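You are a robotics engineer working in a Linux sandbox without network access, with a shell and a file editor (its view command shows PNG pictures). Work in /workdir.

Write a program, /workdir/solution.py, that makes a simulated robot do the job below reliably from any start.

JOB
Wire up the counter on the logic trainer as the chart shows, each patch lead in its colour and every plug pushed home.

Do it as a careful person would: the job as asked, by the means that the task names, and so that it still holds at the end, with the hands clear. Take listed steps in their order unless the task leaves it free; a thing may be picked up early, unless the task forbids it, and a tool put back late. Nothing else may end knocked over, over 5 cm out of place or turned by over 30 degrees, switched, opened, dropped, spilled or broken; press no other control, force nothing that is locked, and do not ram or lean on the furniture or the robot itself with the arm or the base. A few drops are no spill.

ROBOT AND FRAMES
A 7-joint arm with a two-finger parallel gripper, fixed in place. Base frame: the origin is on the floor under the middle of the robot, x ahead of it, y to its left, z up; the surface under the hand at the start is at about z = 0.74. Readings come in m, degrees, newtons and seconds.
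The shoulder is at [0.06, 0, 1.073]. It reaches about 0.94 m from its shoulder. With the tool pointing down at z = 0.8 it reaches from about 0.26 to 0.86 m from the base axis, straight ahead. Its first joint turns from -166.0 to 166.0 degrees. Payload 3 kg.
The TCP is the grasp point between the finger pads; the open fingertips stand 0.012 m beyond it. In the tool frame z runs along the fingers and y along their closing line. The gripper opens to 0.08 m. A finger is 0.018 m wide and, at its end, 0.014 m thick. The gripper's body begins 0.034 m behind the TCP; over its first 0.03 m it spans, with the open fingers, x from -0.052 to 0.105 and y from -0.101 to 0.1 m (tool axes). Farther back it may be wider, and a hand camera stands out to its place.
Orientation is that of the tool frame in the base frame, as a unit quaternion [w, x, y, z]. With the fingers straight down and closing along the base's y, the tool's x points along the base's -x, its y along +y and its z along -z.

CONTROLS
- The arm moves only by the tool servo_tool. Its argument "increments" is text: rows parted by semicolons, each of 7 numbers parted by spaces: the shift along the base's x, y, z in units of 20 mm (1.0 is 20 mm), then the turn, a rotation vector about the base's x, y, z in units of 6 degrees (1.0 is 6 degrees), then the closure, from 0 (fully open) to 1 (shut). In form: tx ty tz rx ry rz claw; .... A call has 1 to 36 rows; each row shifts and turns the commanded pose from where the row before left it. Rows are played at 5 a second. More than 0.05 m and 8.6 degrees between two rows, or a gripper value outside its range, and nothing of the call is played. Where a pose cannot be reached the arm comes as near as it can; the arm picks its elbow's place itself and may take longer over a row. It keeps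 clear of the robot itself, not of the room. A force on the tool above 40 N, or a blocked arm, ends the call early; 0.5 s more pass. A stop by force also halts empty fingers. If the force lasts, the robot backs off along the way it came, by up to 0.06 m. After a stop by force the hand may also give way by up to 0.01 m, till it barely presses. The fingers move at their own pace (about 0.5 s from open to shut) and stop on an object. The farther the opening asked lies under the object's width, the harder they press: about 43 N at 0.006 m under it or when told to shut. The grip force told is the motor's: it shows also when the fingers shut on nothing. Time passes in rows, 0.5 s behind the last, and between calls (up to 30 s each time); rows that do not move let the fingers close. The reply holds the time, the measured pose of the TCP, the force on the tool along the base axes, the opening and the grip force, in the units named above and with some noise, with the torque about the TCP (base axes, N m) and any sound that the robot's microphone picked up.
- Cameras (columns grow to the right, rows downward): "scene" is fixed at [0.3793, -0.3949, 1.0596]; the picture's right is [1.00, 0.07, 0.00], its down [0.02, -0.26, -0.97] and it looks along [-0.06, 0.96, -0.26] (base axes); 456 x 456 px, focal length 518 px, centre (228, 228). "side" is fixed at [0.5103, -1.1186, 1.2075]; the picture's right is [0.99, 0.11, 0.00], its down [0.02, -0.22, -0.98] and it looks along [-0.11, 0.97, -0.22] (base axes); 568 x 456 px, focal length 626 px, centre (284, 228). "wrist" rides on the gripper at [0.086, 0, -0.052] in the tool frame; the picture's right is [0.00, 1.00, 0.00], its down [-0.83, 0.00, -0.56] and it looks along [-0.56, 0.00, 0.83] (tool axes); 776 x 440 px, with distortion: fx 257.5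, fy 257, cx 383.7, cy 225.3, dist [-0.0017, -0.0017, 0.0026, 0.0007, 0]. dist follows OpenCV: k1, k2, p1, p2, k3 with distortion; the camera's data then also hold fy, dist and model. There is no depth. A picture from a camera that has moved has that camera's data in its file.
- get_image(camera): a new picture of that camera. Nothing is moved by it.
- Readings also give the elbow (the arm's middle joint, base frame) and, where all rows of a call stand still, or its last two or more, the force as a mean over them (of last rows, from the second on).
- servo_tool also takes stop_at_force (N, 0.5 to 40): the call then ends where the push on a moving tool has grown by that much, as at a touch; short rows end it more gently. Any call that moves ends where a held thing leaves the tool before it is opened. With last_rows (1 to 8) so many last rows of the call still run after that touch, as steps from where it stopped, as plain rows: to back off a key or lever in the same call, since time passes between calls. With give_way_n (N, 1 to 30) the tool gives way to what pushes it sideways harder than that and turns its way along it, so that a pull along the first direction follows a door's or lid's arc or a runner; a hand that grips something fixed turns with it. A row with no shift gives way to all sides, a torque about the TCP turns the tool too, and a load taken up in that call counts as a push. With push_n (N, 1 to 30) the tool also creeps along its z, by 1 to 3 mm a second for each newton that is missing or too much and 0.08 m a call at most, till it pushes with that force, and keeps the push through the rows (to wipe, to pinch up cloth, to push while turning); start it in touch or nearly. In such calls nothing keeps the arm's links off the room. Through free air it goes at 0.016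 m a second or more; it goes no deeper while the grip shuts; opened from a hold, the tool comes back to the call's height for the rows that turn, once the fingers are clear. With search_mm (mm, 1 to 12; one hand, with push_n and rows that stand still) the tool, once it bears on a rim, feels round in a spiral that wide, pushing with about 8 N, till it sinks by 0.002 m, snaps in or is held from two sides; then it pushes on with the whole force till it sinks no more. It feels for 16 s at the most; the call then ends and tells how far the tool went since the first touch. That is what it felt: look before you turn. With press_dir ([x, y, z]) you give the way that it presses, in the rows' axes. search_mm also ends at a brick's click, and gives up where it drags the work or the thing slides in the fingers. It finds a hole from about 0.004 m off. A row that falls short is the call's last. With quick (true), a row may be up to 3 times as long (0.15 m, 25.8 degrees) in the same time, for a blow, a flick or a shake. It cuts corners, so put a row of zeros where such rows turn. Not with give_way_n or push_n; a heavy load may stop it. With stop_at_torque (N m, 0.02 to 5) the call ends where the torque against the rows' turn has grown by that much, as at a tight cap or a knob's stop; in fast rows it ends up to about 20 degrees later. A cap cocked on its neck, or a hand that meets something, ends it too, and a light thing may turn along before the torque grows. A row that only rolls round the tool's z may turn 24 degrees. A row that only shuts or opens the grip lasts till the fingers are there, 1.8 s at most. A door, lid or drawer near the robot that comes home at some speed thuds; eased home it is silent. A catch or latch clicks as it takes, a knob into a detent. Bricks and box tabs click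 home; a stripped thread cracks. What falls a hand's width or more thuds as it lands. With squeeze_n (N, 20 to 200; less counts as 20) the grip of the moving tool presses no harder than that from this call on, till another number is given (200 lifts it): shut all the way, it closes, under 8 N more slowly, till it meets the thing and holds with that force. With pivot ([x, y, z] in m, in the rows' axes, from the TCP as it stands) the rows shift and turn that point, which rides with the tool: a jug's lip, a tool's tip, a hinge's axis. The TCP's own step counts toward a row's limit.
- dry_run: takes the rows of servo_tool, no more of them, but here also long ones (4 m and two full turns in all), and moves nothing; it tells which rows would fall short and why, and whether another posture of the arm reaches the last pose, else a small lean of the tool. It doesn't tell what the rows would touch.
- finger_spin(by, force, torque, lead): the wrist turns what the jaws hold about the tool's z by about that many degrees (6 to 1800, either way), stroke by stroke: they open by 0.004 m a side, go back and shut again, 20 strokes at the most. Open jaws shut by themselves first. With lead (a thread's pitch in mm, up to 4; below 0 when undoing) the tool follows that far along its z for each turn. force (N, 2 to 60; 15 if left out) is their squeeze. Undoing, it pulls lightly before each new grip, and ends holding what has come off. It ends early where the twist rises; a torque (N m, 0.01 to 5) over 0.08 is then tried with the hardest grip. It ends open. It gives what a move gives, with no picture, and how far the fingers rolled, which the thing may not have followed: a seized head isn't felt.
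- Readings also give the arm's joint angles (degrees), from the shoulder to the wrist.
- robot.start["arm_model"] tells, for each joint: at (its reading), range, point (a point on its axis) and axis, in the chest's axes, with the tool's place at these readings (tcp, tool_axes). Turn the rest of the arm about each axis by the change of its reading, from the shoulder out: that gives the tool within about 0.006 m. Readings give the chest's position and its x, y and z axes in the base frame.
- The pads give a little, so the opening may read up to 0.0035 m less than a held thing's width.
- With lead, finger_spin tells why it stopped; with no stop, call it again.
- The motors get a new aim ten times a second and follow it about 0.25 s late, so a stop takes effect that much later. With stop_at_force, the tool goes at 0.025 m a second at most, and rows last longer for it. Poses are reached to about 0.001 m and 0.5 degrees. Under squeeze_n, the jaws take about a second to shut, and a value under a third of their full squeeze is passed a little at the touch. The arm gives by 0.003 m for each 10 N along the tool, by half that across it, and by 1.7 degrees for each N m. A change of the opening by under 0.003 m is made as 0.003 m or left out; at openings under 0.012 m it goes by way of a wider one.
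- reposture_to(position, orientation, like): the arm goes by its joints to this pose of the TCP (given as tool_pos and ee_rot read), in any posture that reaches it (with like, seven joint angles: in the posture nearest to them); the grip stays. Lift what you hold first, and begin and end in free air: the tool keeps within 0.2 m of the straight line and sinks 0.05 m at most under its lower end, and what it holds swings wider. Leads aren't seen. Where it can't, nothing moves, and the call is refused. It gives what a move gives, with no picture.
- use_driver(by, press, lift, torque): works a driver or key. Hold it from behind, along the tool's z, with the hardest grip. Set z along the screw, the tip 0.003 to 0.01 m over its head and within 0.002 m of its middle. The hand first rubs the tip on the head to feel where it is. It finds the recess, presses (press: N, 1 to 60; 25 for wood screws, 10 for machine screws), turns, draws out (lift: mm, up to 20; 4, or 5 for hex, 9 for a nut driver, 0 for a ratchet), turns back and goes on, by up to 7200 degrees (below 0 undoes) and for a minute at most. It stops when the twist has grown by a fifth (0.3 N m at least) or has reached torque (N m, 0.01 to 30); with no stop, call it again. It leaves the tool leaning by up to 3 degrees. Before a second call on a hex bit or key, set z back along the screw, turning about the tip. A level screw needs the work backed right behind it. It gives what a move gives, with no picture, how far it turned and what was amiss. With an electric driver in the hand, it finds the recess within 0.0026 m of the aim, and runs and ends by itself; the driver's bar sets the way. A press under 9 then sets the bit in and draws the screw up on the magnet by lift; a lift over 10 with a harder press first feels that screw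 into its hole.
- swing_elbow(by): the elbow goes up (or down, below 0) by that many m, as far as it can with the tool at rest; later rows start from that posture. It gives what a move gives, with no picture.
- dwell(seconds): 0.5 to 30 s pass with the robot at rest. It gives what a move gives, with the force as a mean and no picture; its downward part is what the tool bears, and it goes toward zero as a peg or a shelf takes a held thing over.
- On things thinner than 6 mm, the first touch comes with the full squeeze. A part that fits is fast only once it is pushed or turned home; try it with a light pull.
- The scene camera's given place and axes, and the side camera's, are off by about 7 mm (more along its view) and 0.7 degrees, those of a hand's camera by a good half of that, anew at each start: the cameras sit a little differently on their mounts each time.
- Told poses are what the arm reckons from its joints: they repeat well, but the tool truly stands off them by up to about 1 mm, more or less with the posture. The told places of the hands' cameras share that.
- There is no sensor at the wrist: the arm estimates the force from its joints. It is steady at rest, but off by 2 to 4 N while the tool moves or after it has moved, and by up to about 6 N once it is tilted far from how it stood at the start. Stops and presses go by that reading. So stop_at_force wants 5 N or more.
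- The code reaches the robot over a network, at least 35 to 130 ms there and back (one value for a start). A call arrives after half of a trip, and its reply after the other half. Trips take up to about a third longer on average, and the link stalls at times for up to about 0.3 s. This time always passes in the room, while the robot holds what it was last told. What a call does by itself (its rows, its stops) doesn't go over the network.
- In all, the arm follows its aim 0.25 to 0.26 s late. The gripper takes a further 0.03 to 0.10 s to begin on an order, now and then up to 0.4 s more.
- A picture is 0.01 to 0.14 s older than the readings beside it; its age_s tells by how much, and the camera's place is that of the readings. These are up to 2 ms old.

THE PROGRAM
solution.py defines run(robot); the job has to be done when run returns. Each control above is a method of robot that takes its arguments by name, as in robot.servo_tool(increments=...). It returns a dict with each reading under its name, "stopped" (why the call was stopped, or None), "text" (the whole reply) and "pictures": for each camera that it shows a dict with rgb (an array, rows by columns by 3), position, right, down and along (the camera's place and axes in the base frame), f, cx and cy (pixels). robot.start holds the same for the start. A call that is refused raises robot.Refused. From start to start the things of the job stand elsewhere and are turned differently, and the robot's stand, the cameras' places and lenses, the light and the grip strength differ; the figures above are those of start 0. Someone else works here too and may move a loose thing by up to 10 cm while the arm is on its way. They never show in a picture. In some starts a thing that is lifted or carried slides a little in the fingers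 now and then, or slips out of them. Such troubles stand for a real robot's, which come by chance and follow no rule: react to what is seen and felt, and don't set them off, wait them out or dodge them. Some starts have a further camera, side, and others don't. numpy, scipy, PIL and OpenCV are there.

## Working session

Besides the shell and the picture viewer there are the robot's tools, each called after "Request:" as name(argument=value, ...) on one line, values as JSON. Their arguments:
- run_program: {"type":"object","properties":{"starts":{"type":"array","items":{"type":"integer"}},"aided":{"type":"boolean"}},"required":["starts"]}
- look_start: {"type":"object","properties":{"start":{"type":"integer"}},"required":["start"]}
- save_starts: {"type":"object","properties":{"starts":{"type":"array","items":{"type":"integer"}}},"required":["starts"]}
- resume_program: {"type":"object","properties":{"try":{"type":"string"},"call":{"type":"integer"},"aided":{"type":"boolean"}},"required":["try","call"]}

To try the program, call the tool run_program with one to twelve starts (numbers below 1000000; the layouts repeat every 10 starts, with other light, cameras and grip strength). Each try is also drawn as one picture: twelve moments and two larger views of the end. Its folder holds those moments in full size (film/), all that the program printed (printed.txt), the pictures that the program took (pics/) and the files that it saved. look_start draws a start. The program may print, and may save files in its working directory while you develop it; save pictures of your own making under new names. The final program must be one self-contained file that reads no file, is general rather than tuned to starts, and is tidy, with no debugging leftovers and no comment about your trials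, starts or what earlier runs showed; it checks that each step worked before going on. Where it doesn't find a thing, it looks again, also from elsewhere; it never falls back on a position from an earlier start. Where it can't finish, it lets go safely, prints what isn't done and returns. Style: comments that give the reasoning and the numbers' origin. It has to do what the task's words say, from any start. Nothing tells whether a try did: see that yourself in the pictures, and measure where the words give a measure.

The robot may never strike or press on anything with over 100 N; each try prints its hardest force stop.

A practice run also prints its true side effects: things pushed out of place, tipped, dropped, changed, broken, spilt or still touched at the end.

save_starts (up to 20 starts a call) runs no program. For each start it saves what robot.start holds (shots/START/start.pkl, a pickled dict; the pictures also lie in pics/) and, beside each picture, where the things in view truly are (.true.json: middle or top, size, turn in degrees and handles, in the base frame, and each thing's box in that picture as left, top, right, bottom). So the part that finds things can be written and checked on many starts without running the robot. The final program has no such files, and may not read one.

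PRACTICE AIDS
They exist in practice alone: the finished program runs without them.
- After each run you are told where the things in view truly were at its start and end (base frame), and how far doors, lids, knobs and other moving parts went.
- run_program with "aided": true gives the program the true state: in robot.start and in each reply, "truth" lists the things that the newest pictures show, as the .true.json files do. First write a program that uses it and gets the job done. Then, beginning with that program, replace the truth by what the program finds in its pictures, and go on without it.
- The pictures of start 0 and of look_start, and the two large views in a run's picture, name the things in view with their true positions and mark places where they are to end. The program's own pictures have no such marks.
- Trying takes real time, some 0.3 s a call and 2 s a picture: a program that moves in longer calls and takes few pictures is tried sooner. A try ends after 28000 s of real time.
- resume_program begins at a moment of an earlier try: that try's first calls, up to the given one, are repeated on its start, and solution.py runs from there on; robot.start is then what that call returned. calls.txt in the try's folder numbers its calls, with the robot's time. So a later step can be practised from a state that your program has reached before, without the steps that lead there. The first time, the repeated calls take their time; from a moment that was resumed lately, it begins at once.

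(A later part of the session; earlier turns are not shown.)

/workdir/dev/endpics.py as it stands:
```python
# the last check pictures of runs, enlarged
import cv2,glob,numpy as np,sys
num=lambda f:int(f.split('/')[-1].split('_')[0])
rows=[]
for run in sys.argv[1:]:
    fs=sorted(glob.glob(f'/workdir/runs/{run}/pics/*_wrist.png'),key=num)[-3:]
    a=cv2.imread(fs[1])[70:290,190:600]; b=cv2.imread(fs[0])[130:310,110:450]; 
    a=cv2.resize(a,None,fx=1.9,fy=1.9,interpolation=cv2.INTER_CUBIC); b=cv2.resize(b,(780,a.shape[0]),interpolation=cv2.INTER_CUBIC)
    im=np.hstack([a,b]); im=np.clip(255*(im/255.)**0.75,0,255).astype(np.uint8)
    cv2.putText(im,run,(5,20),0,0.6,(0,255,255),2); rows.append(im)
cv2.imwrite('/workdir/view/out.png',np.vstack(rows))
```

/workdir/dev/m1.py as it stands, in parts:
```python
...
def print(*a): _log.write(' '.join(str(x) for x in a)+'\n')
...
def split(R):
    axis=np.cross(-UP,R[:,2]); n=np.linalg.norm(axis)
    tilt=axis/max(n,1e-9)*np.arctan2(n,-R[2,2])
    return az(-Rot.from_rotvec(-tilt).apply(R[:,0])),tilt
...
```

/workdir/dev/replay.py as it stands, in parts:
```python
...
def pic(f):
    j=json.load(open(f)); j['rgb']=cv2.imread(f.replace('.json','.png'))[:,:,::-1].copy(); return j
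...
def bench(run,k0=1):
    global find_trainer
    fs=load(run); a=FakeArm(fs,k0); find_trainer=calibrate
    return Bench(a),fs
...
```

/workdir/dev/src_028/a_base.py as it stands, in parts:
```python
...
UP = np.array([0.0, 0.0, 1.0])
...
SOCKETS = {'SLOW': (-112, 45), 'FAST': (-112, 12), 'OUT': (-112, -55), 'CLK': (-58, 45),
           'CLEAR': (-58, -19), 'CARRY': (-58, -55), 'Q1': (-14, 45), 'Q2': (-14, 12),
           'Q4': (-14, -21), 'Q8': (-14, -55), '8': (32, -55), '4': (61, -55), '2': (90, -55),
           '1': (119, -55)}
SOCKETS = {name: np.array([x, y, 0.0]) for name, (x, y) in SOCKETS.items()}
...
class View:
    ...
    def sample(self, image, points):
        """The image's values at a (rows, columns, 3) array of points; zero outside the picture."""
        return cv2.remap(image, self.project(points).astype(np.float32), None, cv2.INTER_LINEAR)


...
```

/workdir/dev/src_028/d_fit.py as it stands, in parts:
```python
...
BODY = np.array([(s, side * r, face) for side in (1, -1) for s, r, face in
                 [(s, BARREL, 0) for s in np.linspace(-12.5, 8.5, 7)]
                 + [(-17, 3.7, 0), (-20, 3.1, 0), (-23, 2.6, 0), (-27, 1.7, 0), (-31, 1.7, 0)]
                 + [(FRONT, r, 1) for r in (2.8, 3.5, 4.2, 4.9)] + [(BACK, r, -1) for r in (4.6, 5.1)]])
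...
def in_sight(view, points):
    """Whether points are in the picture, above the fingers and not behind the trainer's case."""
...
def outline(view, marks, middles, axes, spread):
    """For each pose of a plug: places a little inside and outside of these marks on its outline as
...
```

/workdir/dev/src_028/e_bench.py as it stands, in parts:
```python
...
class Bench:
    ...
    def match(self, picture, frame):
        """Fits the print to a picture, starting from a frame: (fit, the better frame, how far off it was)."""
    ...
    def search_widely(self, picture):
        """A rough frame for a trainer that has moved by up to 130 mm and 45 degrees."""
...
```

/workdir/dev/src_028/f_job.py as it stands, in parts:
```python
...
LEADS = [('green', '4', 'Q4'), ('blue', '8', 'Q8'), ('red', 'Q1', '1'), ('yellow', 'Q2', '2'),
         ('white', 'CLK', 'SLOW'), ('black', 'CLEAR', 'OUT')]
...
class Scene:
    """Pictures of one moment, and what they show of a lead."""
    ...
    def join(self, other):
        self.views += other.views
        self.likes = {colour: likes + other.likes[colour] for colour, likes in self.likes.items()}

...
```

View /workdir/view/out.png

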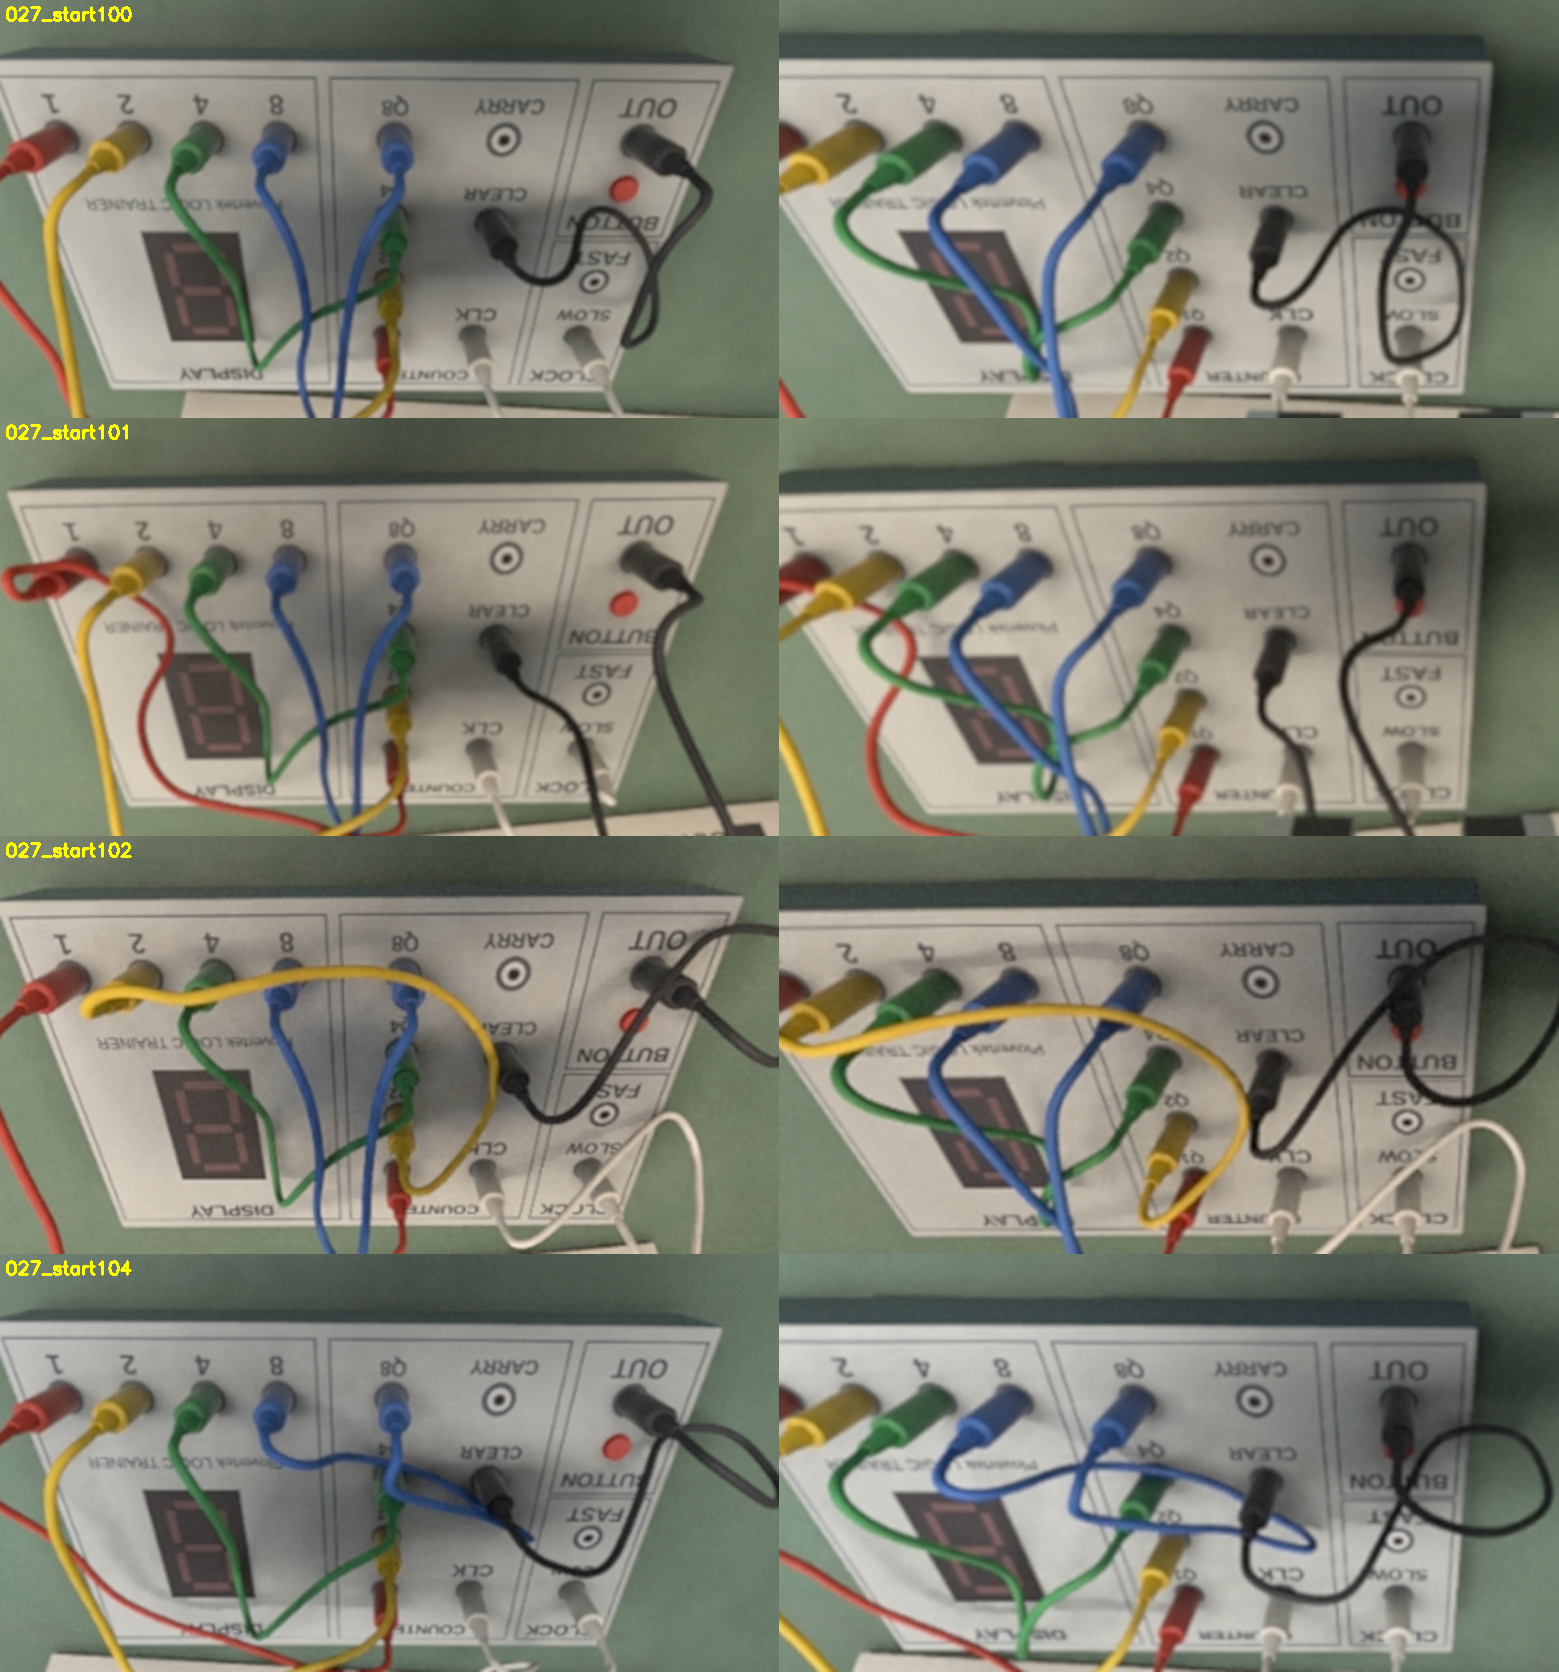

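Request:
run_program(starts=[105,106,107,108,109])

```text
start 105: the program ran to its end; ended at 1096 s after 560 calls; force stops 0; side effects: none; picture: runs/028_start105/film.png
truly, at the start (base frame, m): white patch lead middle [0.397, 0.318, 0.742]; white patch plug middle [0.304, 0.319, 0.746], turned -80.0 degrees; white patch plug middle [0.31, 0.284, 0.746], turned -80.0 degrees; black patch lead middle [0.175, 0.787, 0.749]; black patch plug middle [0.097, 0.771, 0.746], turned -34.0 degrees; black patch plug middle [0.127, 0.75, 0.746], turned -34.0 degrees; red patch lead middle [0.098, 0.724, 0.743]; red patch plug middle [0.019, 0.675, 0.746], turned -46.0 degrees; red patch plug middle [0.044, 0.648, 0.746], turned -46.0 degrees; yellow patch lead middle [0.493, 0.492, 0.742]; yellow patch plug middle [0.4, 0.498, 0.746], turned -83.0 degrees; yellow patch plug middle [0.404, 0.463, 0.746], turned -83.0 degrees; green patch lead middle [0.061, 0.611, 0.742]; green patch plug middle [0.071, 0.519, 0.746], turned 17.0 degrees; green patch plug middle [0.105, 0.53, 0.746], turned 17.0 degrees; blue patch lead middle [0.28, 0.319, 0.742]
truly, at the end (base frame, m): white patch lead middle [0.231, 0.683, 0.858]; white patch plug middle [0.197, 0.719, 0.785], turned -101.0 degrees; white patch plug middle [0.235, 0.681, 0.785], turned 35.0 degrees; black patch lead middle [0.145, 0.651, 0.819]; black patch plug middle [0.189, 0.636, 0.785], turned 4.0 degrees; black patch plug middle [0.126, 0.649, 0.785], turned 161.0 degrees; red patch lead middle [0.274, 0.563, 0.822]; red patch plug middle [0.266, 0.65, 0.785], turned 4.0 degrees; red patch plug middle [0.289, 0.485, 0.785], turned 16.0 degrees; yellow patch lead middle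 [0.295, 0.576, 0.843]; yellow patch plug middle [0.268, 0.506, 0.785], turned -28.0 degrees; yellow patch plug middle [0.243, 0.627, 0.785], turned 35.0 degrees; green patch lead middle [0.27, 0.578, 0.805]; green patch plug middle [0.219, 0.603, 0.785], turned -98.0 degrees; green patch plug middle [0.248, 0.526, 0.785], turned 57.0 degrees; blue patch lead middle [0.248, 0.566, 0.816]
black lead: something lies under the fingers

start 106: the program ran to its end; ended at 1188 s after 586 calls; force stops 1, the hardest at 40 N; side effects: none; picture: runs/028_start106/film.png
truly, at the start (base frame, m): white patch lead middle [0.645, 0.312, 0.742]; white patch plug middle [0.555, 0.29, 0.746], turned -65.0 degrees; white patch plug middle [0.57, 0.257, 0.746], turned -65.0 degrees; black patch lead middle [0.317, 0.753, 0.744]; black patch plug middle [0.245, 0.694, 0.746], turned -40.0 degrees; red patch lead middle [0.246, 0.73, 0.742]; red patch plug middle [0.155, 0.709, 0.746], turned -66.0 degrees; red patch plug middle [0.169, 0.676, 0.746], turned -66.0 degrees; yellow patch lead middle [0.599, 0.437, 0.742]; yellow patch plug middle [0.514, 0.398, 0.746], turned -54.0 degrees; yellow patch plug middle [0.535, 0.369, 0.746], turned -54.0 degrees; green patch lead middle [0.145, 0.581, 0.742]; green patch plug middle [0.212, 0.517, 0.746], turned 57.0 degrees; green patch plug middle [0.231, 0.547, 0.746], turned 57.0 degrees; blue patch lead middle [0.31, 0.356, 0.742]; blue patch plug middle [0.297, 0.448, 0.746], turned -161.0 degrees
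truly, at the end (base frame, m): white patch lead middle [0.414, 0.658, 0.863]; white patch plug middle [0.376, 0.664, 0.785], turned -107.0 degrees; white patch plug middle [0.41, 0.621, 0.785], turned 68.0 degrees; black patch lead middle [0.299, 0.594, 0.812]; black patch plug middle [0.36, 0.581, 0.785], turned 87.0 degrees; black patch plug middle [0.298, 0.601, 0.785], turned -14.0 degrees; red patch lead middle [0.476, 0.502, 0.806]; red patch plug middle [0.442, 0.421, 0.785], turned -35.0 degrees; red patch plug middle [0.437, 0.587, 0.785], turned -119.0 degrees; yellow patch lead middle [0.452, 0.517, 0.81]; yellow patch plug middle [0.424, 0.443, 0.785], turned -37.0 degrees; yellow patch plug middle [0.412, 0.566, 0.785], turned 29.0 degrees; green patch lead middle [0.431, 0.518, 0.809]; green patch plug middle [0.386, 0.546, 0.785], turned -104.0 degrees; green patch plug middle [0.406, 0.466, 0.785], turned 72.0 degrees; blue patch lead middle [0.412, 0.533, 0.827]
red plug for Q1: the plug gave way at the wall

start 107: the program ran to its end; ended at 1107 s after 557 calls; force stops 2, the hardest at 40 N; side effects: none; picture: runs/028_start107/film.png
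truly, at the start (base frame, m): white patch lead middle [0.537, 0.262, 0.742]; white patch plug middle [0.445, 0.253, 0.746], turned -73.0 degrees; white patch plug middle [0.455, 0.219, 0.746], turned -73.0 degrees; black patch lead middle [0.124, 0.663, 0.742]; black patch plug middle [0.085, 0.578, 0.746], turned -14.0 degrees; black patch plug middle [0.12, 0.57, 0.746], turned -14.0 degrees; red patch lead middle [0.207, 0.811, 0.742]; red patch plug middle [0.117, 0.786, 0.746], turned -64.0 degrees; red patch plug middle [0.133, 0.754, 0.746], turned -64.0 degrees; yellow patch lead middle [0.461, 0.337, 0.742]; yellow patch plug middle [0.377, 0.298, 0.746], turned -54.0 degrees; yellow patch plug middle [0.398, 0.269, 0.746], turned -54.0 degrees; green patch lead middle [0.08, 0.495, 0.742]; green patch plug middle [0.161, 0.449, 0.746], turned 71.0 degrees; green patch plug middle [0.172, 0.483, 0.746], turned 71.0 degrees; blue patch lead middle [0.344, 0.306, 0.742]
truly, at the end (base frame, m): white patch lead middle [0.312, 0.578, 0.851]; white patch plug middle [0.278, 0.622, 0.785], turned -98.0 degrees; white patch plug middle [0.318, 0.586, 0.785], turned 56.0 degrees; black patch lead middle [0.223, 0.573, 0.808]; black patch plug middle [0.275, 0.538, 0.785], turned -15.0 degrees; black patch plug middle [0.211, 0.548, 0.785], turned -27.0 degrees; red patch lead middle [0.403, 0.476, 0.817]; red patch plug middle [0.382, 0.393, 0.785], turned 1.0 degrees; red patch plug middle [0.351, 0.556, 0.785], turned -43.0 degrees; yellow patch lead middle [0.387, 0.48, 0.822]; yellow patch plug middle [0.361, 0.412, 0.785], turned -25.0 degrees; yellow patch plug middle [0.329, 0.532, 0.785], turned 37.0 degrees; green patch lead middle [0.363, 0.488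, 0.823]; green patch plug middle [0.307, 0.507, 0.785], turned -90.0 degrees; green patch plug middle [0.339, 0.432, 0.785], turned 57.0 degrees; blue patch lead middle [0.339, 0.487, 0.819]

start 108: the program ran to its end; ended at 1271 s after 628 calls; force stops 2, the hardest at 40 N; side effects: none; picture: runs/028_start108/film.png
truly, at the start (base frame, m): white patch lead middle [0.477, 0.359, 0.743]; white patch plug middle [0.405, 0.3, 0.746], turned -39.0 degrees; white patch plug middle [0.434, 0.277, 0.746], turned -39.0 degrees; black patch lead middle [0.199, 0.757, 0.742]; black patch plug middle [0.129, 0.706, 0.746], turned -36.0 degrees; black patch plug middle [0.158, 0.685, 0.746], turned -36.0 degrees; red patch lead middle [0.112, 0.702, 0.742]; red patch plug middle [0.065, 0.635, 0.746], turned -45.0 degrees; red patch plug middle [0.09, 0.61, 0.746], turned -45.0 degrees; yellow patch lead middle [0.497, 0.496, 0.742]; yellow patch plug middle [0.436, 0.424, 0.746], turned -21.0 degrees; yellow patch plug middle [0.469, 0.411, 0.746], turned -21.0 degrees; green patch lead middle [0.025, 0.541, 0.742]; green patch plug middle [0.112, 0.507, 0.746], turned 80.0 degrees; green patch plug middle [0.118, 0.543, 0.746], turned 80.0 degrees; blue patch lead middle [0.366, 0.324, 0.742]
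truly, at the end (base frame, m): white patch lead middle [0.281, 0.673, 0.84]; white patch plug middle [0.245, 0.669, 0.785], turned -103.0 degrees; white patch plug middle [0.282, 0.629, 0.785], turned 43.0 degrees; black patch lead middle [0.168, 0.598, 0.799]; black patch plug middle [0.172, 0.601, 0.785], turned -150.0 degrees; black patch plug middle [0.234, 0.586, 0.785], turned -178.0 degrees; red patch lead middle [0.35, 0.513, 0.825]; red patch plug middle [0.327, 0.431, 0.785], turned 66.0 degrees; red patch plug middle [0.311, 0.596, 0.785], turned 7.0 degrees; yellow patch lead middle [0.34, 0.523, 0.834]; yellow patch plug middle [0.308, 0.452, 0.785], turned -24.0 degrees; yellow patch plug middle [0.287, 0.574, 0.785], turned 31.0 degrees; green patch lead middle [0.309, 0.526, 0.81]; green patch plug middle [0.263, 0.552, 0.785], turned -102.0 degrees; green patch plug middle [0.288, 0.474, 0.785], turned 76.0 degrees; blue patch lead middle [0.288, 0.542, 0.825]
black lead: the plug lies too near to something
black lead: the plug lies too near to something

start 109: the program ran to its end; ended at 1132 s after 588 calls; force stops 1, the hardest at 40 N; side effects: none; picture: runs/028_start109/film.png
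truly, at the start (base frame, m): white patch lead middle [0.623, 0.265, 0.742]; white patch plug middle [0.53, 0.259, 0.746], turned -75.0 degrees; white patch plug middle [0.54, 0.224, 0.746], turned -75.0 degrees; black patch lead middle [0.271, 0.713, 0.742]; black patch plug middle [0.203, 0.649, 0.746], turned -36.0 degrees; black patch plug middle [0.232, 0.628, 0.746], turned -36.0 degrees; red patch lead middle [0.15, 0.656, 0.742]; red patch plug middle [0.059, 0.634, 0.746], turned -65.0 degrees; red patch plug middle [0.075, 0.601, 0.746], turned -65.0 degrees; yellow patch lead middle [0.573, 0.425, 0.742]; yellow patch plug middle [0.506, 0.371, 0.746], turned -31.0 degrees; yellow patch plug middle [0.537, 0.353, 0.746], turned -31.0 degrees; green patch lead middle [0.136, 0.491, 0.742]; green patch plug middle [0.213, 0.44, 0.746], turned 68.0 degrees; green patch plug middle [0.227, 0.473, 0.746], turned 68.0 degrees; blue patch lead middle [0.358, 0.301, 0.742]
truly, at the end (base frame, m): white patch lead middle [0.37, 0.578, 0.843]; white patch plug middle [0.337, 0.627, 0.785], turned -107.0 degrees; white patch plug middle [0.372, 0.586, 0.785], turned 44.0 degrees; black patch lead middle [0.271, 0.586, 0.807]; black patch plug middle [0.323, 0.544, 0.785], turned -1.0 degrees; black patch plug middle [0.261, 0.562, 0.785], turned -35.0 degrees; red patch lead middle [0.447, 0.47, 0.825]; red patch plug middle [0.411, 0.386, 0.785], turned -25.0 degrees; red patch plug middle [0.401, 0.552, 0.785], turned 2.0 degrees; yellow patch lead middle [0.351, 0.488, 0.811]; yellow patch plug middle [0.392, 0.408, 0.785], turned -7.0 degrees; yellow patch plug middle [0.376, 0.531, 0.785], turned 36.0 degrees; green patch lead middle [0.399, 0.482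, 0.809]; green patch plug middle [0.35, 0.509, 0.785], turned -98.0 degrees; green patch plug middle [0.373, 0.43, 0.785], turned 54.0 degrees; blue patch lead middle [0.378, 0.498, 0.827]
```

```bash
cd /workdir; python3 dev/endpics.py 028_start10{5,6,7,8,9}
```

```text
(no output)
```

View /workdir/view/out.png

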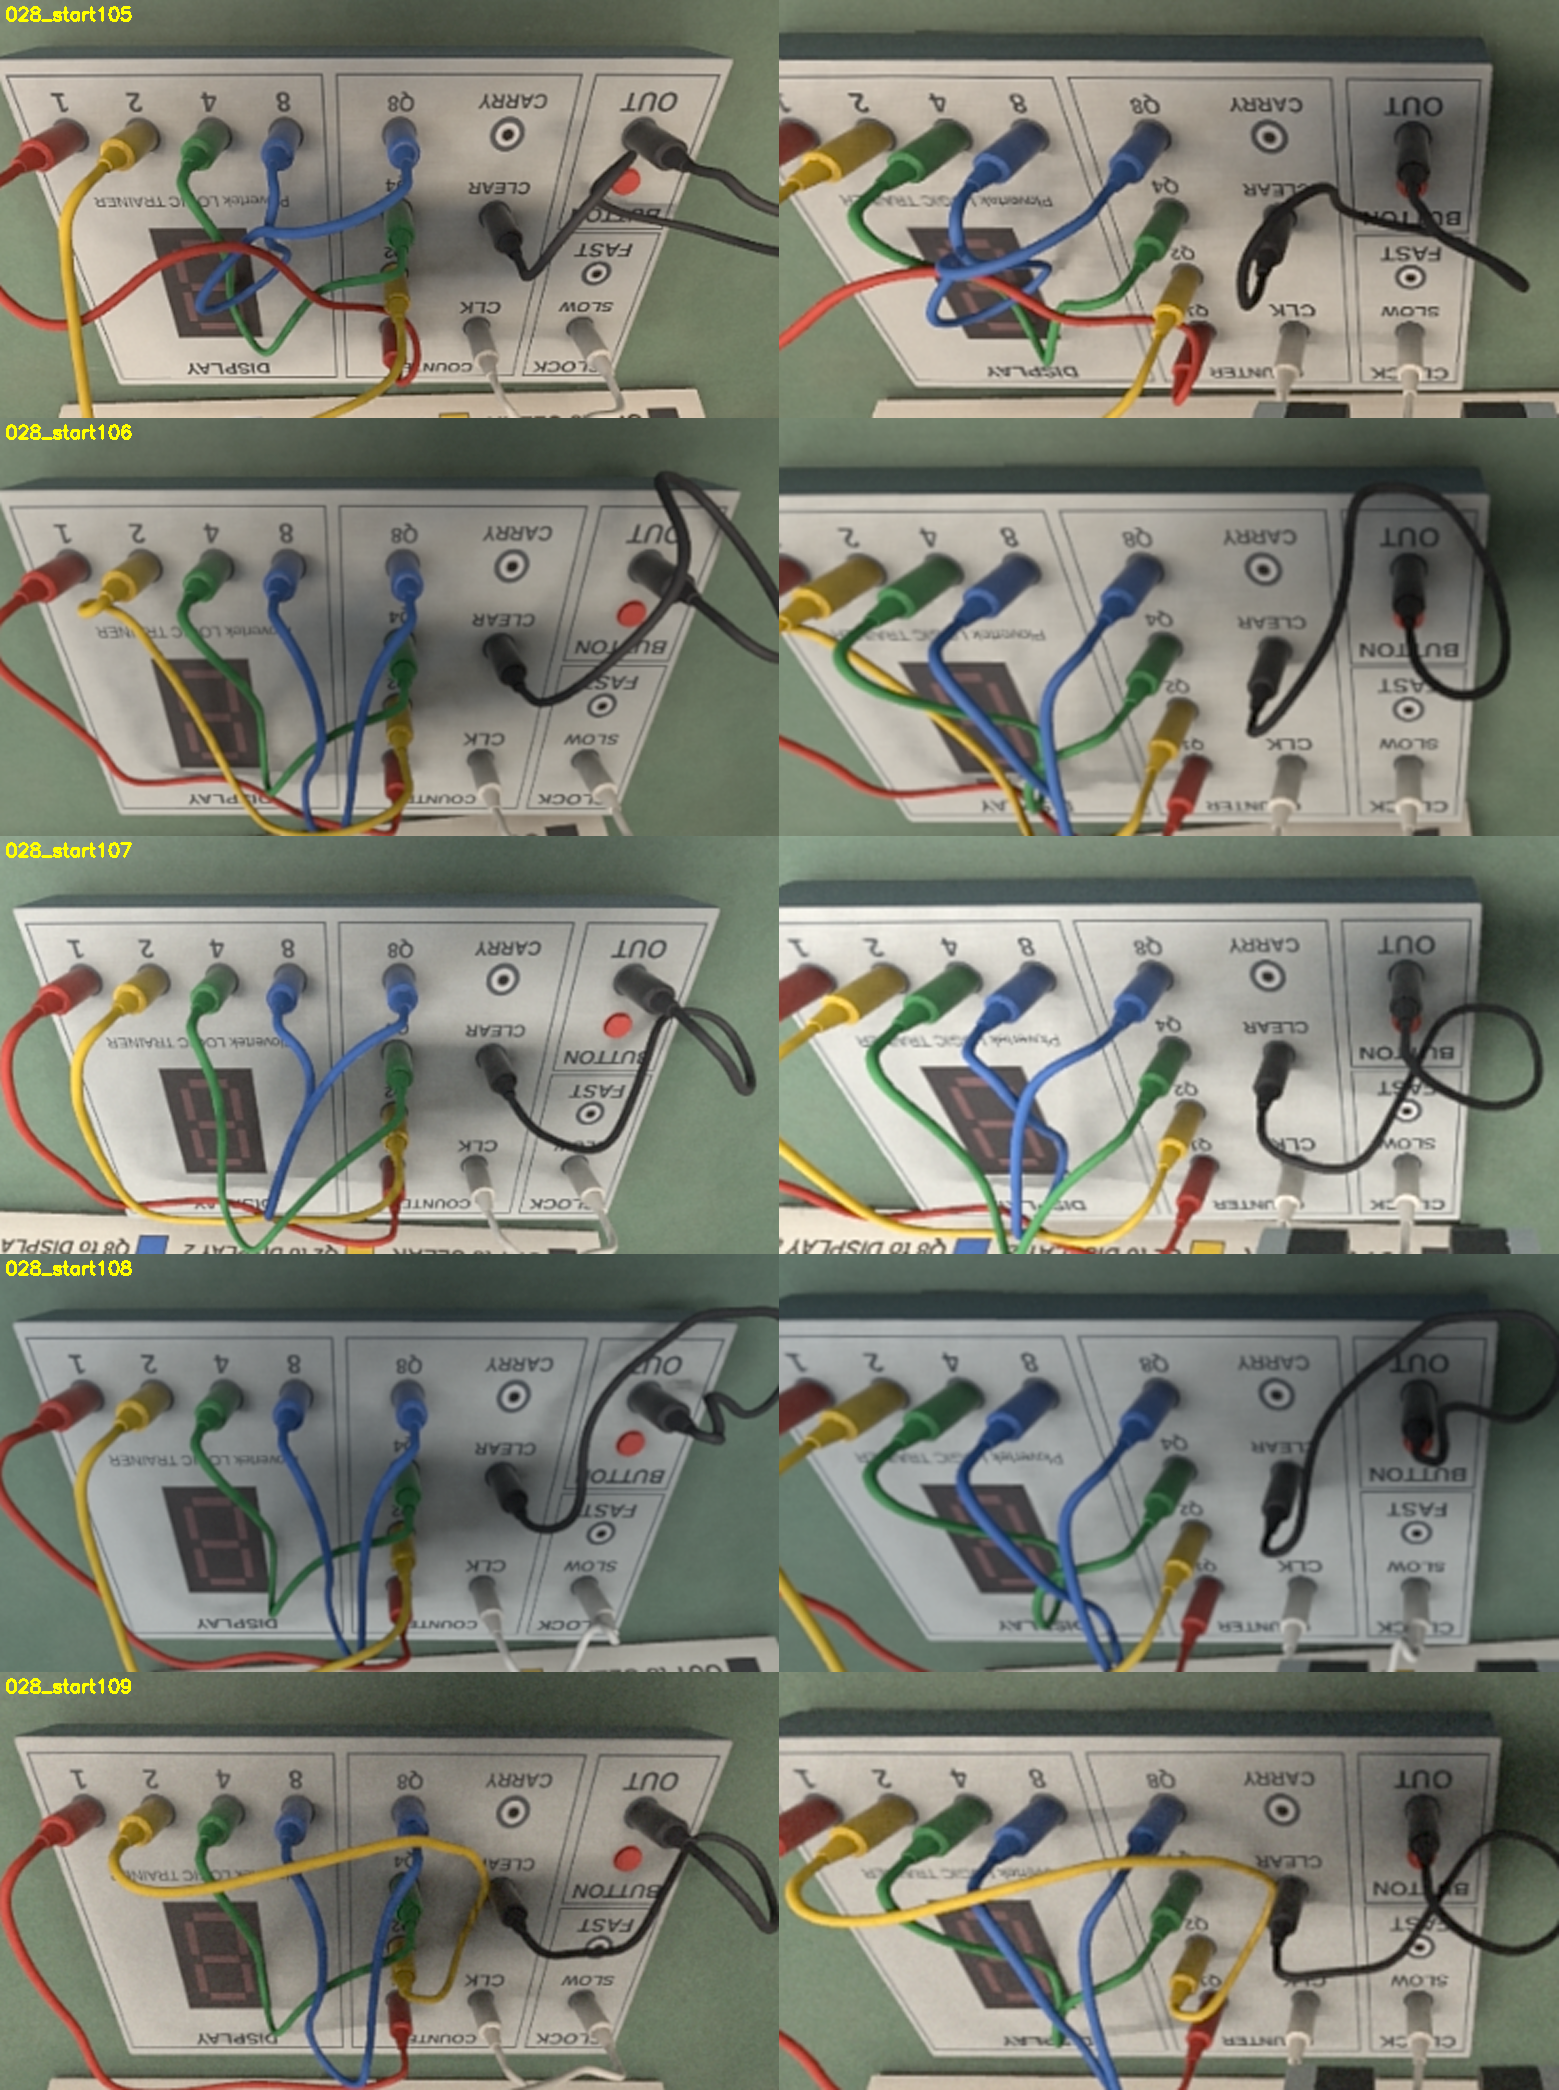

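```bash
cd /workdir; cat > dev/t63.py <<'EOF'
# height of each standing plug's middle above the panel, from the last three pictures
exec(open('/workdir/dev/replay.py').read().split("if __name__")[0])
def height(sc,col,s):
    zs=np.arange(5,18,.1); best=np.full(len(zs),-1.)
    for dx in np.arange(-1,1.1,.5):
        for dy in np.arange(-1,1.1,.5):
            m=SOCKETS[s]+np.outer(zs,UP)+[dx,dy,0]; tot=0
            for v,l in zip(sc.views,sc.likes[col]):
                i,o,_,w=outline(v,BODY[BODY[:,0]>-21],m,np.tile(-UP,(len(zs),1)),1.0)
                tot=tot+((v.sample(l,i)-v.sample(l,o))*w).sum(1)*in_sight(v,m)
            best=np.maximum(best,tot)
    return zs[best.argmax()]
for run in sys.argv[1:]:
    try: b,fs=bench(run)
    except Trouble:
        try: b,fs=bench(run,2)
        except Trouble: print(run,'?'); continue
    ps=[pic(fs[n]) for n in list(fs)[-3:]]
    for p in ps[:2]:
        fit,fr,off=b.match(p,b.arm.frame)
        if fit is not None and fit<.5: fit,fr,off=b.match(p,b.search_widely(p))
        if fit and fit>.5: b.arm.frame=fr
    sc=Scene(b,ps)
    print(run,' '.join(f'{col[0]}{s}:{height(sc,col,s):.1f}' for col,*ss in LEADS[:4] for s in ss))
EOF
python3 dev/t63.py 027_start10{0,1,2,3,4} 028_start10{5,6,7,8,9} 025_start7{3,5}
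```

```text
027_start100 g4:13.5 gQ4:11.4 b8:13.2 bQ8:11.6 rQ1:10.1 r1:10.3 yQ2:11.8 y2:10.5
027_start101 g4:12.6 gQ4:14.3 b8:9.4 bQ8:10.7 rQ1:8.3 r1:12.3 yQ2:10.7 y2:10.3
027_start102 g4:15.8 gQ4:10.0 b8:12.6 bQ8:12.7 rQ1:10.5 r1:10.0 yQ2:9.2 y2:10.6
027_start103 g4:10.0 gQ4:10.6 b8:10.9 bQ8:10.6 rQ1:11.9 r1:11.3 yQ2:12.3 y2:10.6
027_start104 g4:10.9 gQ4:10.8 b8:11.1 bQ8:11.8 rQ1:10.7 r1:10.8 yQ2:10.4 y2:10.5
028_start105 g4:12.2 gQ4:11.8 b8:10.8 bQ8:12.6 rQ1:11.6 r1:11.8 yQ2:13.2 y2:12.3
028_start106 g4:10.8 gQ4:10.6 b8:13.5 bQ8:9.9 rQ1:10.6 r1:11.7 yQ2:11.5 y2:11.2
028_start107 g4:11.2 gQ4:11.5 b8:10.2 bQ8:10.0 rQ1:12.9 r1:11.1 yQ2:11.1 y2:11.1
028_start108 g4:13.5 gQ4:11.4 b8:10.5 bQ8:10.2 rQ1:10.7 r1:11.7 yQ2:10.8 y2:11.2
028_start109 g4:17.9 gQ4:12.6 b8:13.8 bQ8:13.3 rQ1:10.1 r1:11.4 yQ2:12.1 y2:10.6
025_start73 g4:10.6 gQ4:16.4 b8:10.3 bQ8:11.5 rQ1:11.6 r1:11.3 yQ2:12.0 y2:11.0
025_start75 g4:10.8 gQ4:10.8 b8:9.3 bQ8:14.1 rQ1:12.4 r1:12.5 yQ2:16.0 y2:11.5
```

Request:
run_program(starts=[110,111,112,113,114])

```text
start 110: the program ran to its end; ended at 2532 s after 1252 calls; force stops 2, the hardest at 40 N; side effects: none; picture: runs/029_start110/film.png
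truly, at the start (base frame, m): white patch lead middle [0.444, 0.257, 0.742]; white patch plug middle [0.381, 0.189, 0.746], turned -32.0 degrees; white patch plug middle [0.411, 0.17, 0.746], turned -32.0 degrees; black patch lead middle [0.271, 0.685, 0.742]; black patch plug middle [0.204, 0.625, 0.746], turned -28.0 degrees; black patch plug middle [0.236, 0.608, 0.746], turned -28.0 degrees; red patch lead middle [0.179, 0.688, 0.742]; red patch plug middle [0.089, 0.666, 0.746], turned -65.0 degrees; red patch plug middle [0.104, 0.633, 0.746], turned -65.0 degrees; yellow patch lead middle [0.562, 0.406, 0.742]; yellow patch plug middle [0.486, 0.353, 0.746], turned -45.0 degrees; yellow patch plug middle [0.512, 0.328, 0.746], turned -45.0 degrees; green patch lead middle [0.083, 0.481, 0.742]; green patch plug middle [0.16, 0.429, 0.746], turned 67.0 degrees; green patch plug middle [0.174, 0.462, 0.746], turned 67.0 degrees; blue patch lead middle [0.331, 0.258, 0.742]
truly, at the end (base frame, m): white patch lead middle [0.372, 0.583, 0.845]; white patch plug middle [0.313, 0.578, 0.785], turned -112.0 degrees; white patch plug middle [0.351, 0.54, 0.785], turned -62.0 degrees; black patch lead middle [0.253, 0.492, 0.796]; black patch plug middle [0.305, 0.495, 0.785], turned 39.0 degrees; black patch plug middle [0.242, 0.508, 0.785], turned -51.0 degrees; red patch lead middle [0.428, 0.423, 0.835]; red patch plug middle [0.404, 0.344, 0.785], turned -14.0 degrees; red patch plug middle [0.382, 0.508, 0.785], turned 21.0 degrees; yellow patch lead middle [0.354, 0.415, 0.824]; yellow patch plug middle [0.358, 0.485, 0.785], turned -99.0 degrees; yellow patch plug middle [0.384, 0.364, 0.785], turned -142.0 degrees; green patch lead middle [0.384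, 0.442, 0.81]; green patch plug middle [0.335, 0.462, 0.785], turned -87.0 degrees; green patch plug middle [0.364, 0.385, 0.785], turned 68.0 degrees; blue patch lead middle [0.364, 0.45, 0.831]
yellow plug for 2: it does not go home
yellow lead: the plug lies too near to something
yellow lead: the plug lies too near to something
yellow lead: the plug lies too near to something
yellow lead: the plug lies too near to something
yellow lead: something lies under the fingers
yellow lead: the plug lies too near to something
white plug for SLOW: the barrel has slipped from the fingers
white lead: something lies under the fingers
white lead: no loose plug is found
yellow lead: no loose plug is found
yellow lead: no loose plug is found
yellow lead: the plug lies too near to something
yellow lead: the plug lies too near to something

start 111: the program ran to its end; ended at 2508 s after 1286 calls; force stops 5, the hardest at 40 N; side effects: none; picture: runs/029_start111/film.png
truly, at the start (base frame, m): white patch lead middle [0.509, 0.35, 0.742]; white patch plug middle [0.418, 0.332, 0.746], turned -68.0 degrees; white patch plug middle [0.431, 0.298, 0.746], turned -68.0 degrees; black patch lead middle [0.266, 0.75, 0.742]; black patch plug middle [0.174, 0.748, 0.746], turned -77.0 degrees; black patch plug middle [0.181, 0.713, 0.746], turned -78.0 degrees; red patch lead middle [0.163, 0.77, 0.742]; red patch plug middle [0.071, 0.759, 0.746], turned -74.0 degrees; red patch plug middle [0.081, 0.724, 0.746], turned -74.0 degrees; yellow patch lead middle [0.557, 0.477, 0.742]; yellow patch plug middle [0.47, 0.445, 0.746], turned -59.0 degrees; yellow patch plug middle [0.488, 0.415, 0.746], turned -59.0 degrees; green patch lead middle [0.09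, 0.648, 0.742]; green patch plug middle [0.133, 0.566, 0.746], turned 39.0 degrees; green patch plug middle [0.161, 0.589, 0.746], turned 39.0 degrees; blue patch lead middle [0.321, 0.392, 0.742]
truly, at the end (base frame, m): white patch lead middle [0.342, 0.674, 0.848]; white patch plug middle [0.321, 0.728, 0.785], turned -112.0 degrees; white patch plug middle [0.352, 0.684, 0.785], turned 24.0 degrees; black patch lead middle [0.238, 0.805, 0.769]; black patch plug middle [0.282, 0.855, 0.746], turned -148.0 degrees; black patch plug middle [0.222, 0.808, 0.746], turned -98.0 degrees; red patch lead middle [0.412, 0.562, 0.834]; red patch plug middle [0.371, 0.481, 0.786], turned -27.0 degrees; red patch plug middle [0.377, 0.648, 0.785], turned -4.0 degrees; yellow patch lead middle [0.396, 0.571, 0.833]; yellow patch plug middle [0.354, 0.505, 0.785], turned -24.0 degrees; yellow patch plug middle [0.35, 0.629, 0.785], turned 24.0 degrees; green patch lead middle [0.366, 0.579, 0.81]; green patch plug middle [0.323, 0.61, 0.785], turned -87.0 degrees; green patch plug middle [0.338, 0.529, 0.785], turned 67.0 degrees; blue patch lead middle [0.347, 0.598, 0.827]
black plug for CLEAR: the plug gave way at the wall
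black lead: the plug is not as it seemed
black lead: the plug is not as it seemed
black lead: something lies under the fingers
black lead: something lies under the fingers
black lead: something lies under the fingers
black lead: something lies under the fingers
black lead: something lies under the fingers
black lead: something lies under the fingers
black lead: something lies under the fingers
black lead: something lies under the fingers
black lead: something lies under the fingers
black lead: something lies under the fingers
black lead: something lies under the fingers
black lead: something lies under the fingers
black lead: something lies under the fingers
black lead: something lies under the fingers
black lead: something lies under the fingers
black lead: something lies under the fingers
black lead: something lies under the fingers
black lead: something lies under the fingers
black lead: something lies under the fingers
black lead: something lies under the fingers
black lead: something lies under the fingers
black lead: something lies under the fingers
black lead: something lies under the fingers
black lead: something lies under the fingers
black lead: something lies under the fingers
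black lead: something lies under the fingers
black lead: something lies under the fingers
black lead: something lies under the fingers
black lead: something lies under the fingers
black lead: something lies under the fingers
black lead: something lies under the fingers
black lead: something lies under the fingers
black lead: something lies under the fingers
black lead: something lies under the fingers
black lead: something lies under the fingers
black lead: something lies under the fingers
black lead: something lies under the fingers
black lead: something lies under the fingers
black lead: something lies under the fingers
Not done: the black lead from CLEAR to OUT.

start 112: the program ran to its end; ended at 2522 s after 1313 calls; force stops 1, the hardest at 40 N; side effects: none; picture: runs/029_start112/film.png
truly, at the start (base frame, m): white patch lead middle [0.595, 0.304, 0.742]; white patch plug middle [0.528, 0.239, 0.746], turned -35.0 degrees; white patch plug middle [0.558, 0.219, 0.746], turned -35.0 degrees; black patch lead middle [0.258, 0.619, 0.743]; black patch plug middle [0.166, 0.605, 0.746], turned -70.0 degrees; black patch plug middle [0.178, 0.571, 0.746], turned -70.0 degrees; red patch lead middle [0.163, 0.761, 0.742]; red patch plug middle [0.091, 0.702, 0.746], turned -39.0 degrees; red patch plug middle [0.119, 0.679, 0.746], turned -39.0 degrees; yellow patch lead middle [0.623, 0.454, 0.742]; yellow patch plug middle [0.571, 0.413, 0.746], turned -48.0 degrees; yellow patch plug middle [0.596, 0.387, 0.746], turned -48.0 degrees; green patch lead middle [0.157, 0.456, 0.742]; green patch plug middle [0.223, 0.39, 0.746], turned 56.0 degrees; green patch plug middle [0.243, 0.42, 0.746], turned 56.0 degrees; blue patch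 lead middle [0.414, 0.306, 0.742]
truly, at the end (base frame, m): white patch lead middle [0.408, 0.587, 0.831]; white patch plug middle [0.357, 0.619, 0.785], turned -107.0 degrees; white patch plug middle [0.388, 0.576, 0.785], turned 21.0 degrees; black patch lead middle [0.275, 0.569, 0.804]; black patch plug middle [0.337, 0.538, 0.785], turned -6.0 degrees; black patch plug middle [0.276, 0.56, 0.785], turned -39.0 degrees; red patch lead middle [0.335, 0.694, 0.755]; red patch plug middle [0.325, 0.677, 0.746], turned -146.0 degrees; red patch plug middle [0.344, 0.684, 0.746], turned -6.0 degrees; yellow patch lead middle [0.425, 0.465, 0.84]; yellow patch plug middle [0.395, 0.397, 0.785], turned 119.0 degrees; yellow patch plug middle [0.388, 0.52, 0.785], turned 26.0 degrees; green patch lead middle [0.407, 0.476, 0.809]; green patch plug middle [0.361, 0.501, 0.785], turned -95.0 degrees; green patch plug middle [0.378, 0.42, 0.785], turned 46.0 degrees; blue patch lead middle [0.389, 0.479, 0.818]
red plug for Q1: the plug gave way at the wall
red lead: the plug lies too near to something
red lead: the plug lies too near to something
red lead: no free stretch of its cord is seen
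red lead: the plug lies too near to something
red lead: the plug lies too near to something
red lead: something lies under the fingers
red lead: something lies under the fingers
red lead: the plug lies too near to something
red lead: the plug lies too near to something
red lead: the plug lies too near to something
red lead: the plug lies too near to something
red lead: no loose plug is found
red lead: no loose plug is found
red lead: the plug lies too near to something
red lead: the plug is not as it seemed
red lead: something lies under the fingers
red lead: the plug lies too near to something
red lead: the plug lies too near to something
red lead: something lies under the fingers
red lead: the plug lies too near to something
red lead: the plug lies too near to something
red plug for Q1: the plug gave way at the wall
red lead: the plug lies too near to something
red lead: the plug lies too near to something
red lead: no free stretch of its cord is seen
red lead: something lies under the fingers
red lead: the plug is not as it seemed
red lead: no free stretch of its cord is seen
red lead: the plug is not as it seemed
red lead: the plug is not as it seemed
red lead: no free stretch of its cord is seen
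Not done: the red lead from Q1 to 1.

start 113: the program ran to its end; ended at 1243 s after 634 calls; force stops 0; side effects: none; picture: runs/029_start113/film.png
truly, at the start (base frame, m): white patch lead middle [0.648, 0.438, 0.742]; white patch plug middle [0.555, 0.436, 0.746], turned -78.0 degrees; white patch plug middle [0.563, 0.4, 0.746], turned -78.0 degrees; black patch lead middle [0.226, 0.78, 0.742]; black patch plug middle [0.153, 0.754, 0.746], turned -54.0 degrees; black patch plug middle [0.174, 0.725, 0.746], turned -54.0 degrees; red patch lead middle [0.136, 0.749, 0.742]; red patch plug middle [0.099, 0.699, 0.746], turned -69.0 degrees; red patch plug middle [0.112, 0.666, 0.746], turned -69.0 degrees; yellow patch lead middle [0.509, 0.418, 0.742]; yellow patch plug middle [0.437, 0.374, 0.746], turned -63.0 degrees; yellow patch plug middle [0.453, 0.342, 0.746], turned -63.0 degrees; green patch lead middle [0.02, 0.586, 0.742]; green patch plug middle [0.105, 0.549, 0.746], turned 78.0 degrees; green patch plug middle [0.113, 0.584, 0.746], turned 78.0 degrees; blue patch lead middle [0.257, 0.386, 0.742]
truly, at the end (base frame, m): white patch lead middle [0.299, 0.688, 0.864]; white patch plug middle [0.259, 0.687, 0.785], turned -98.0 degrees; white patch plug middle [0.298, 0.65, 0.785], turned 33.0 degrees; black patch lead middle [0.195, 0.619, 0.804]; black patch plug middle [0.255, 0.603, 0.785], turned 47.0 degrees; black patch plug middle [0.191, 0.614, 0.785], turned -27.0 degrees; red patch lead middle [0.37, 0.538, 0.815]; red patch plug middle [0.36, 0.457, 0.785], turned 138.0 degrees; red patch plug middle [0.331, 0.621, 0.785], turned 8.0 degrees; yellow patch lead middle [0.362, 0.534, 0.827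]; yellow patch plug middle [0.339, 0.476, 0.785], turned 67.0 degrees; yellow patch plug middle [0.308, 0.596, 0.785], turned 39.0 degrees; green patch lead middle [0.322, 0.559, 0.809]; green patch plug middle [0.286, 0.572, 0.785], turned 150.0 degrees; green patch plug middle [0.318, 0.496, 0.785], turned 77.0 degrees; blue patch lead middle [0.308, 0.565, 0.821]
yellow lead: the fingers missed the barrel

start 114: the program ran to its end; ended at 1257 s after 629 calls; force stops 0; side effects: none; picture: runs/029_start114/film.png
truly, at the start (base frame, m): white patch lead middle [0.509, 0.002, 0.742]; white patch plug middle [0.429, 0.048, 0.746], turned -109.0 degrees; white patch plug middle [0.417, 0.015, 0.746], turned -109.0 degrees; black patch lead middle [0.635, 0.498, 0.742]; black patch plug middle [0.544, 0.516, 0.746], turned -90.0 degrees; black patch plug middle [0.544, 0.48, 0.746], turned -90.0 degrees; red patch lead middle [0.495, 0.57, 0.742]; red patch plug middle [0.404, 0.588, 0.746], turned -90.0 degrees; red patch plug middle [0.404, 0.552, 0.746], turned -90.0 degrees; yellow patch lead middle [0.684, 0.105, 0.742]; yellow patch plug middle [0.59, 0.121, 0.746], turned -72.0 degrees; yellow patch plug middle [0.601, 0.087, 0.746], turned -72.0 degrees; green patch lead middle [0.439, 0.458, 0.742]; green patch plug middle [0.395, 0.376, 0.746], turned -17.0 degrees; green patch plug middle [0.429, 0.365, 0.746], turned -17.0 degrees; blue patch lead middle [0.418, 0.088, 0.742]
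truly, at the end (base frame, m): white patch lead middle [0.589, 0.372, 0.809]; white patch plug middle [0.611, 0.418, 0.785], turned 106.0 degrees; white patch plug middle [0.617, 0.364, 0.785], turned -26.0 degrees; black patch lead middle [0.531, 0.42, 0.812]; black patch plug middle [0.553, 0.357, 0.788], turned -56.0 degrees; black patch plug middle [0.512, 0.406, 0.785], turned -68.0 degrees; red patch lead middle [0.607, 0.225, 0.812]; red patch plug middle [0.539, 0.177, 0.785], turned -69.0 degrees; red patch plug middle [0.622, 0.32, 0.785], turned -36.0 degrees; yellow patch lead middle [0.604, 0.247, 0.833]; yellow patch plug middle [0.535, 0.205, 0.785], turned -46.0 degrees; yellow patch plug middle [0.59, 0.317, 0.785], turned -2.0 degrees; green patch lead middle [0.583, 0.263, 0.809]; green patch plug middle [0.557, 0.313, 0.785], turned -113.0 degrees; green patch plug middle [0.532, 0.234, 0.785], turned 21.0 degrees; blue patch lead middle [0.562, 0.3, 0.807]
white lead: the plug lies too near to something
white lead: the plug lies too near to something
```

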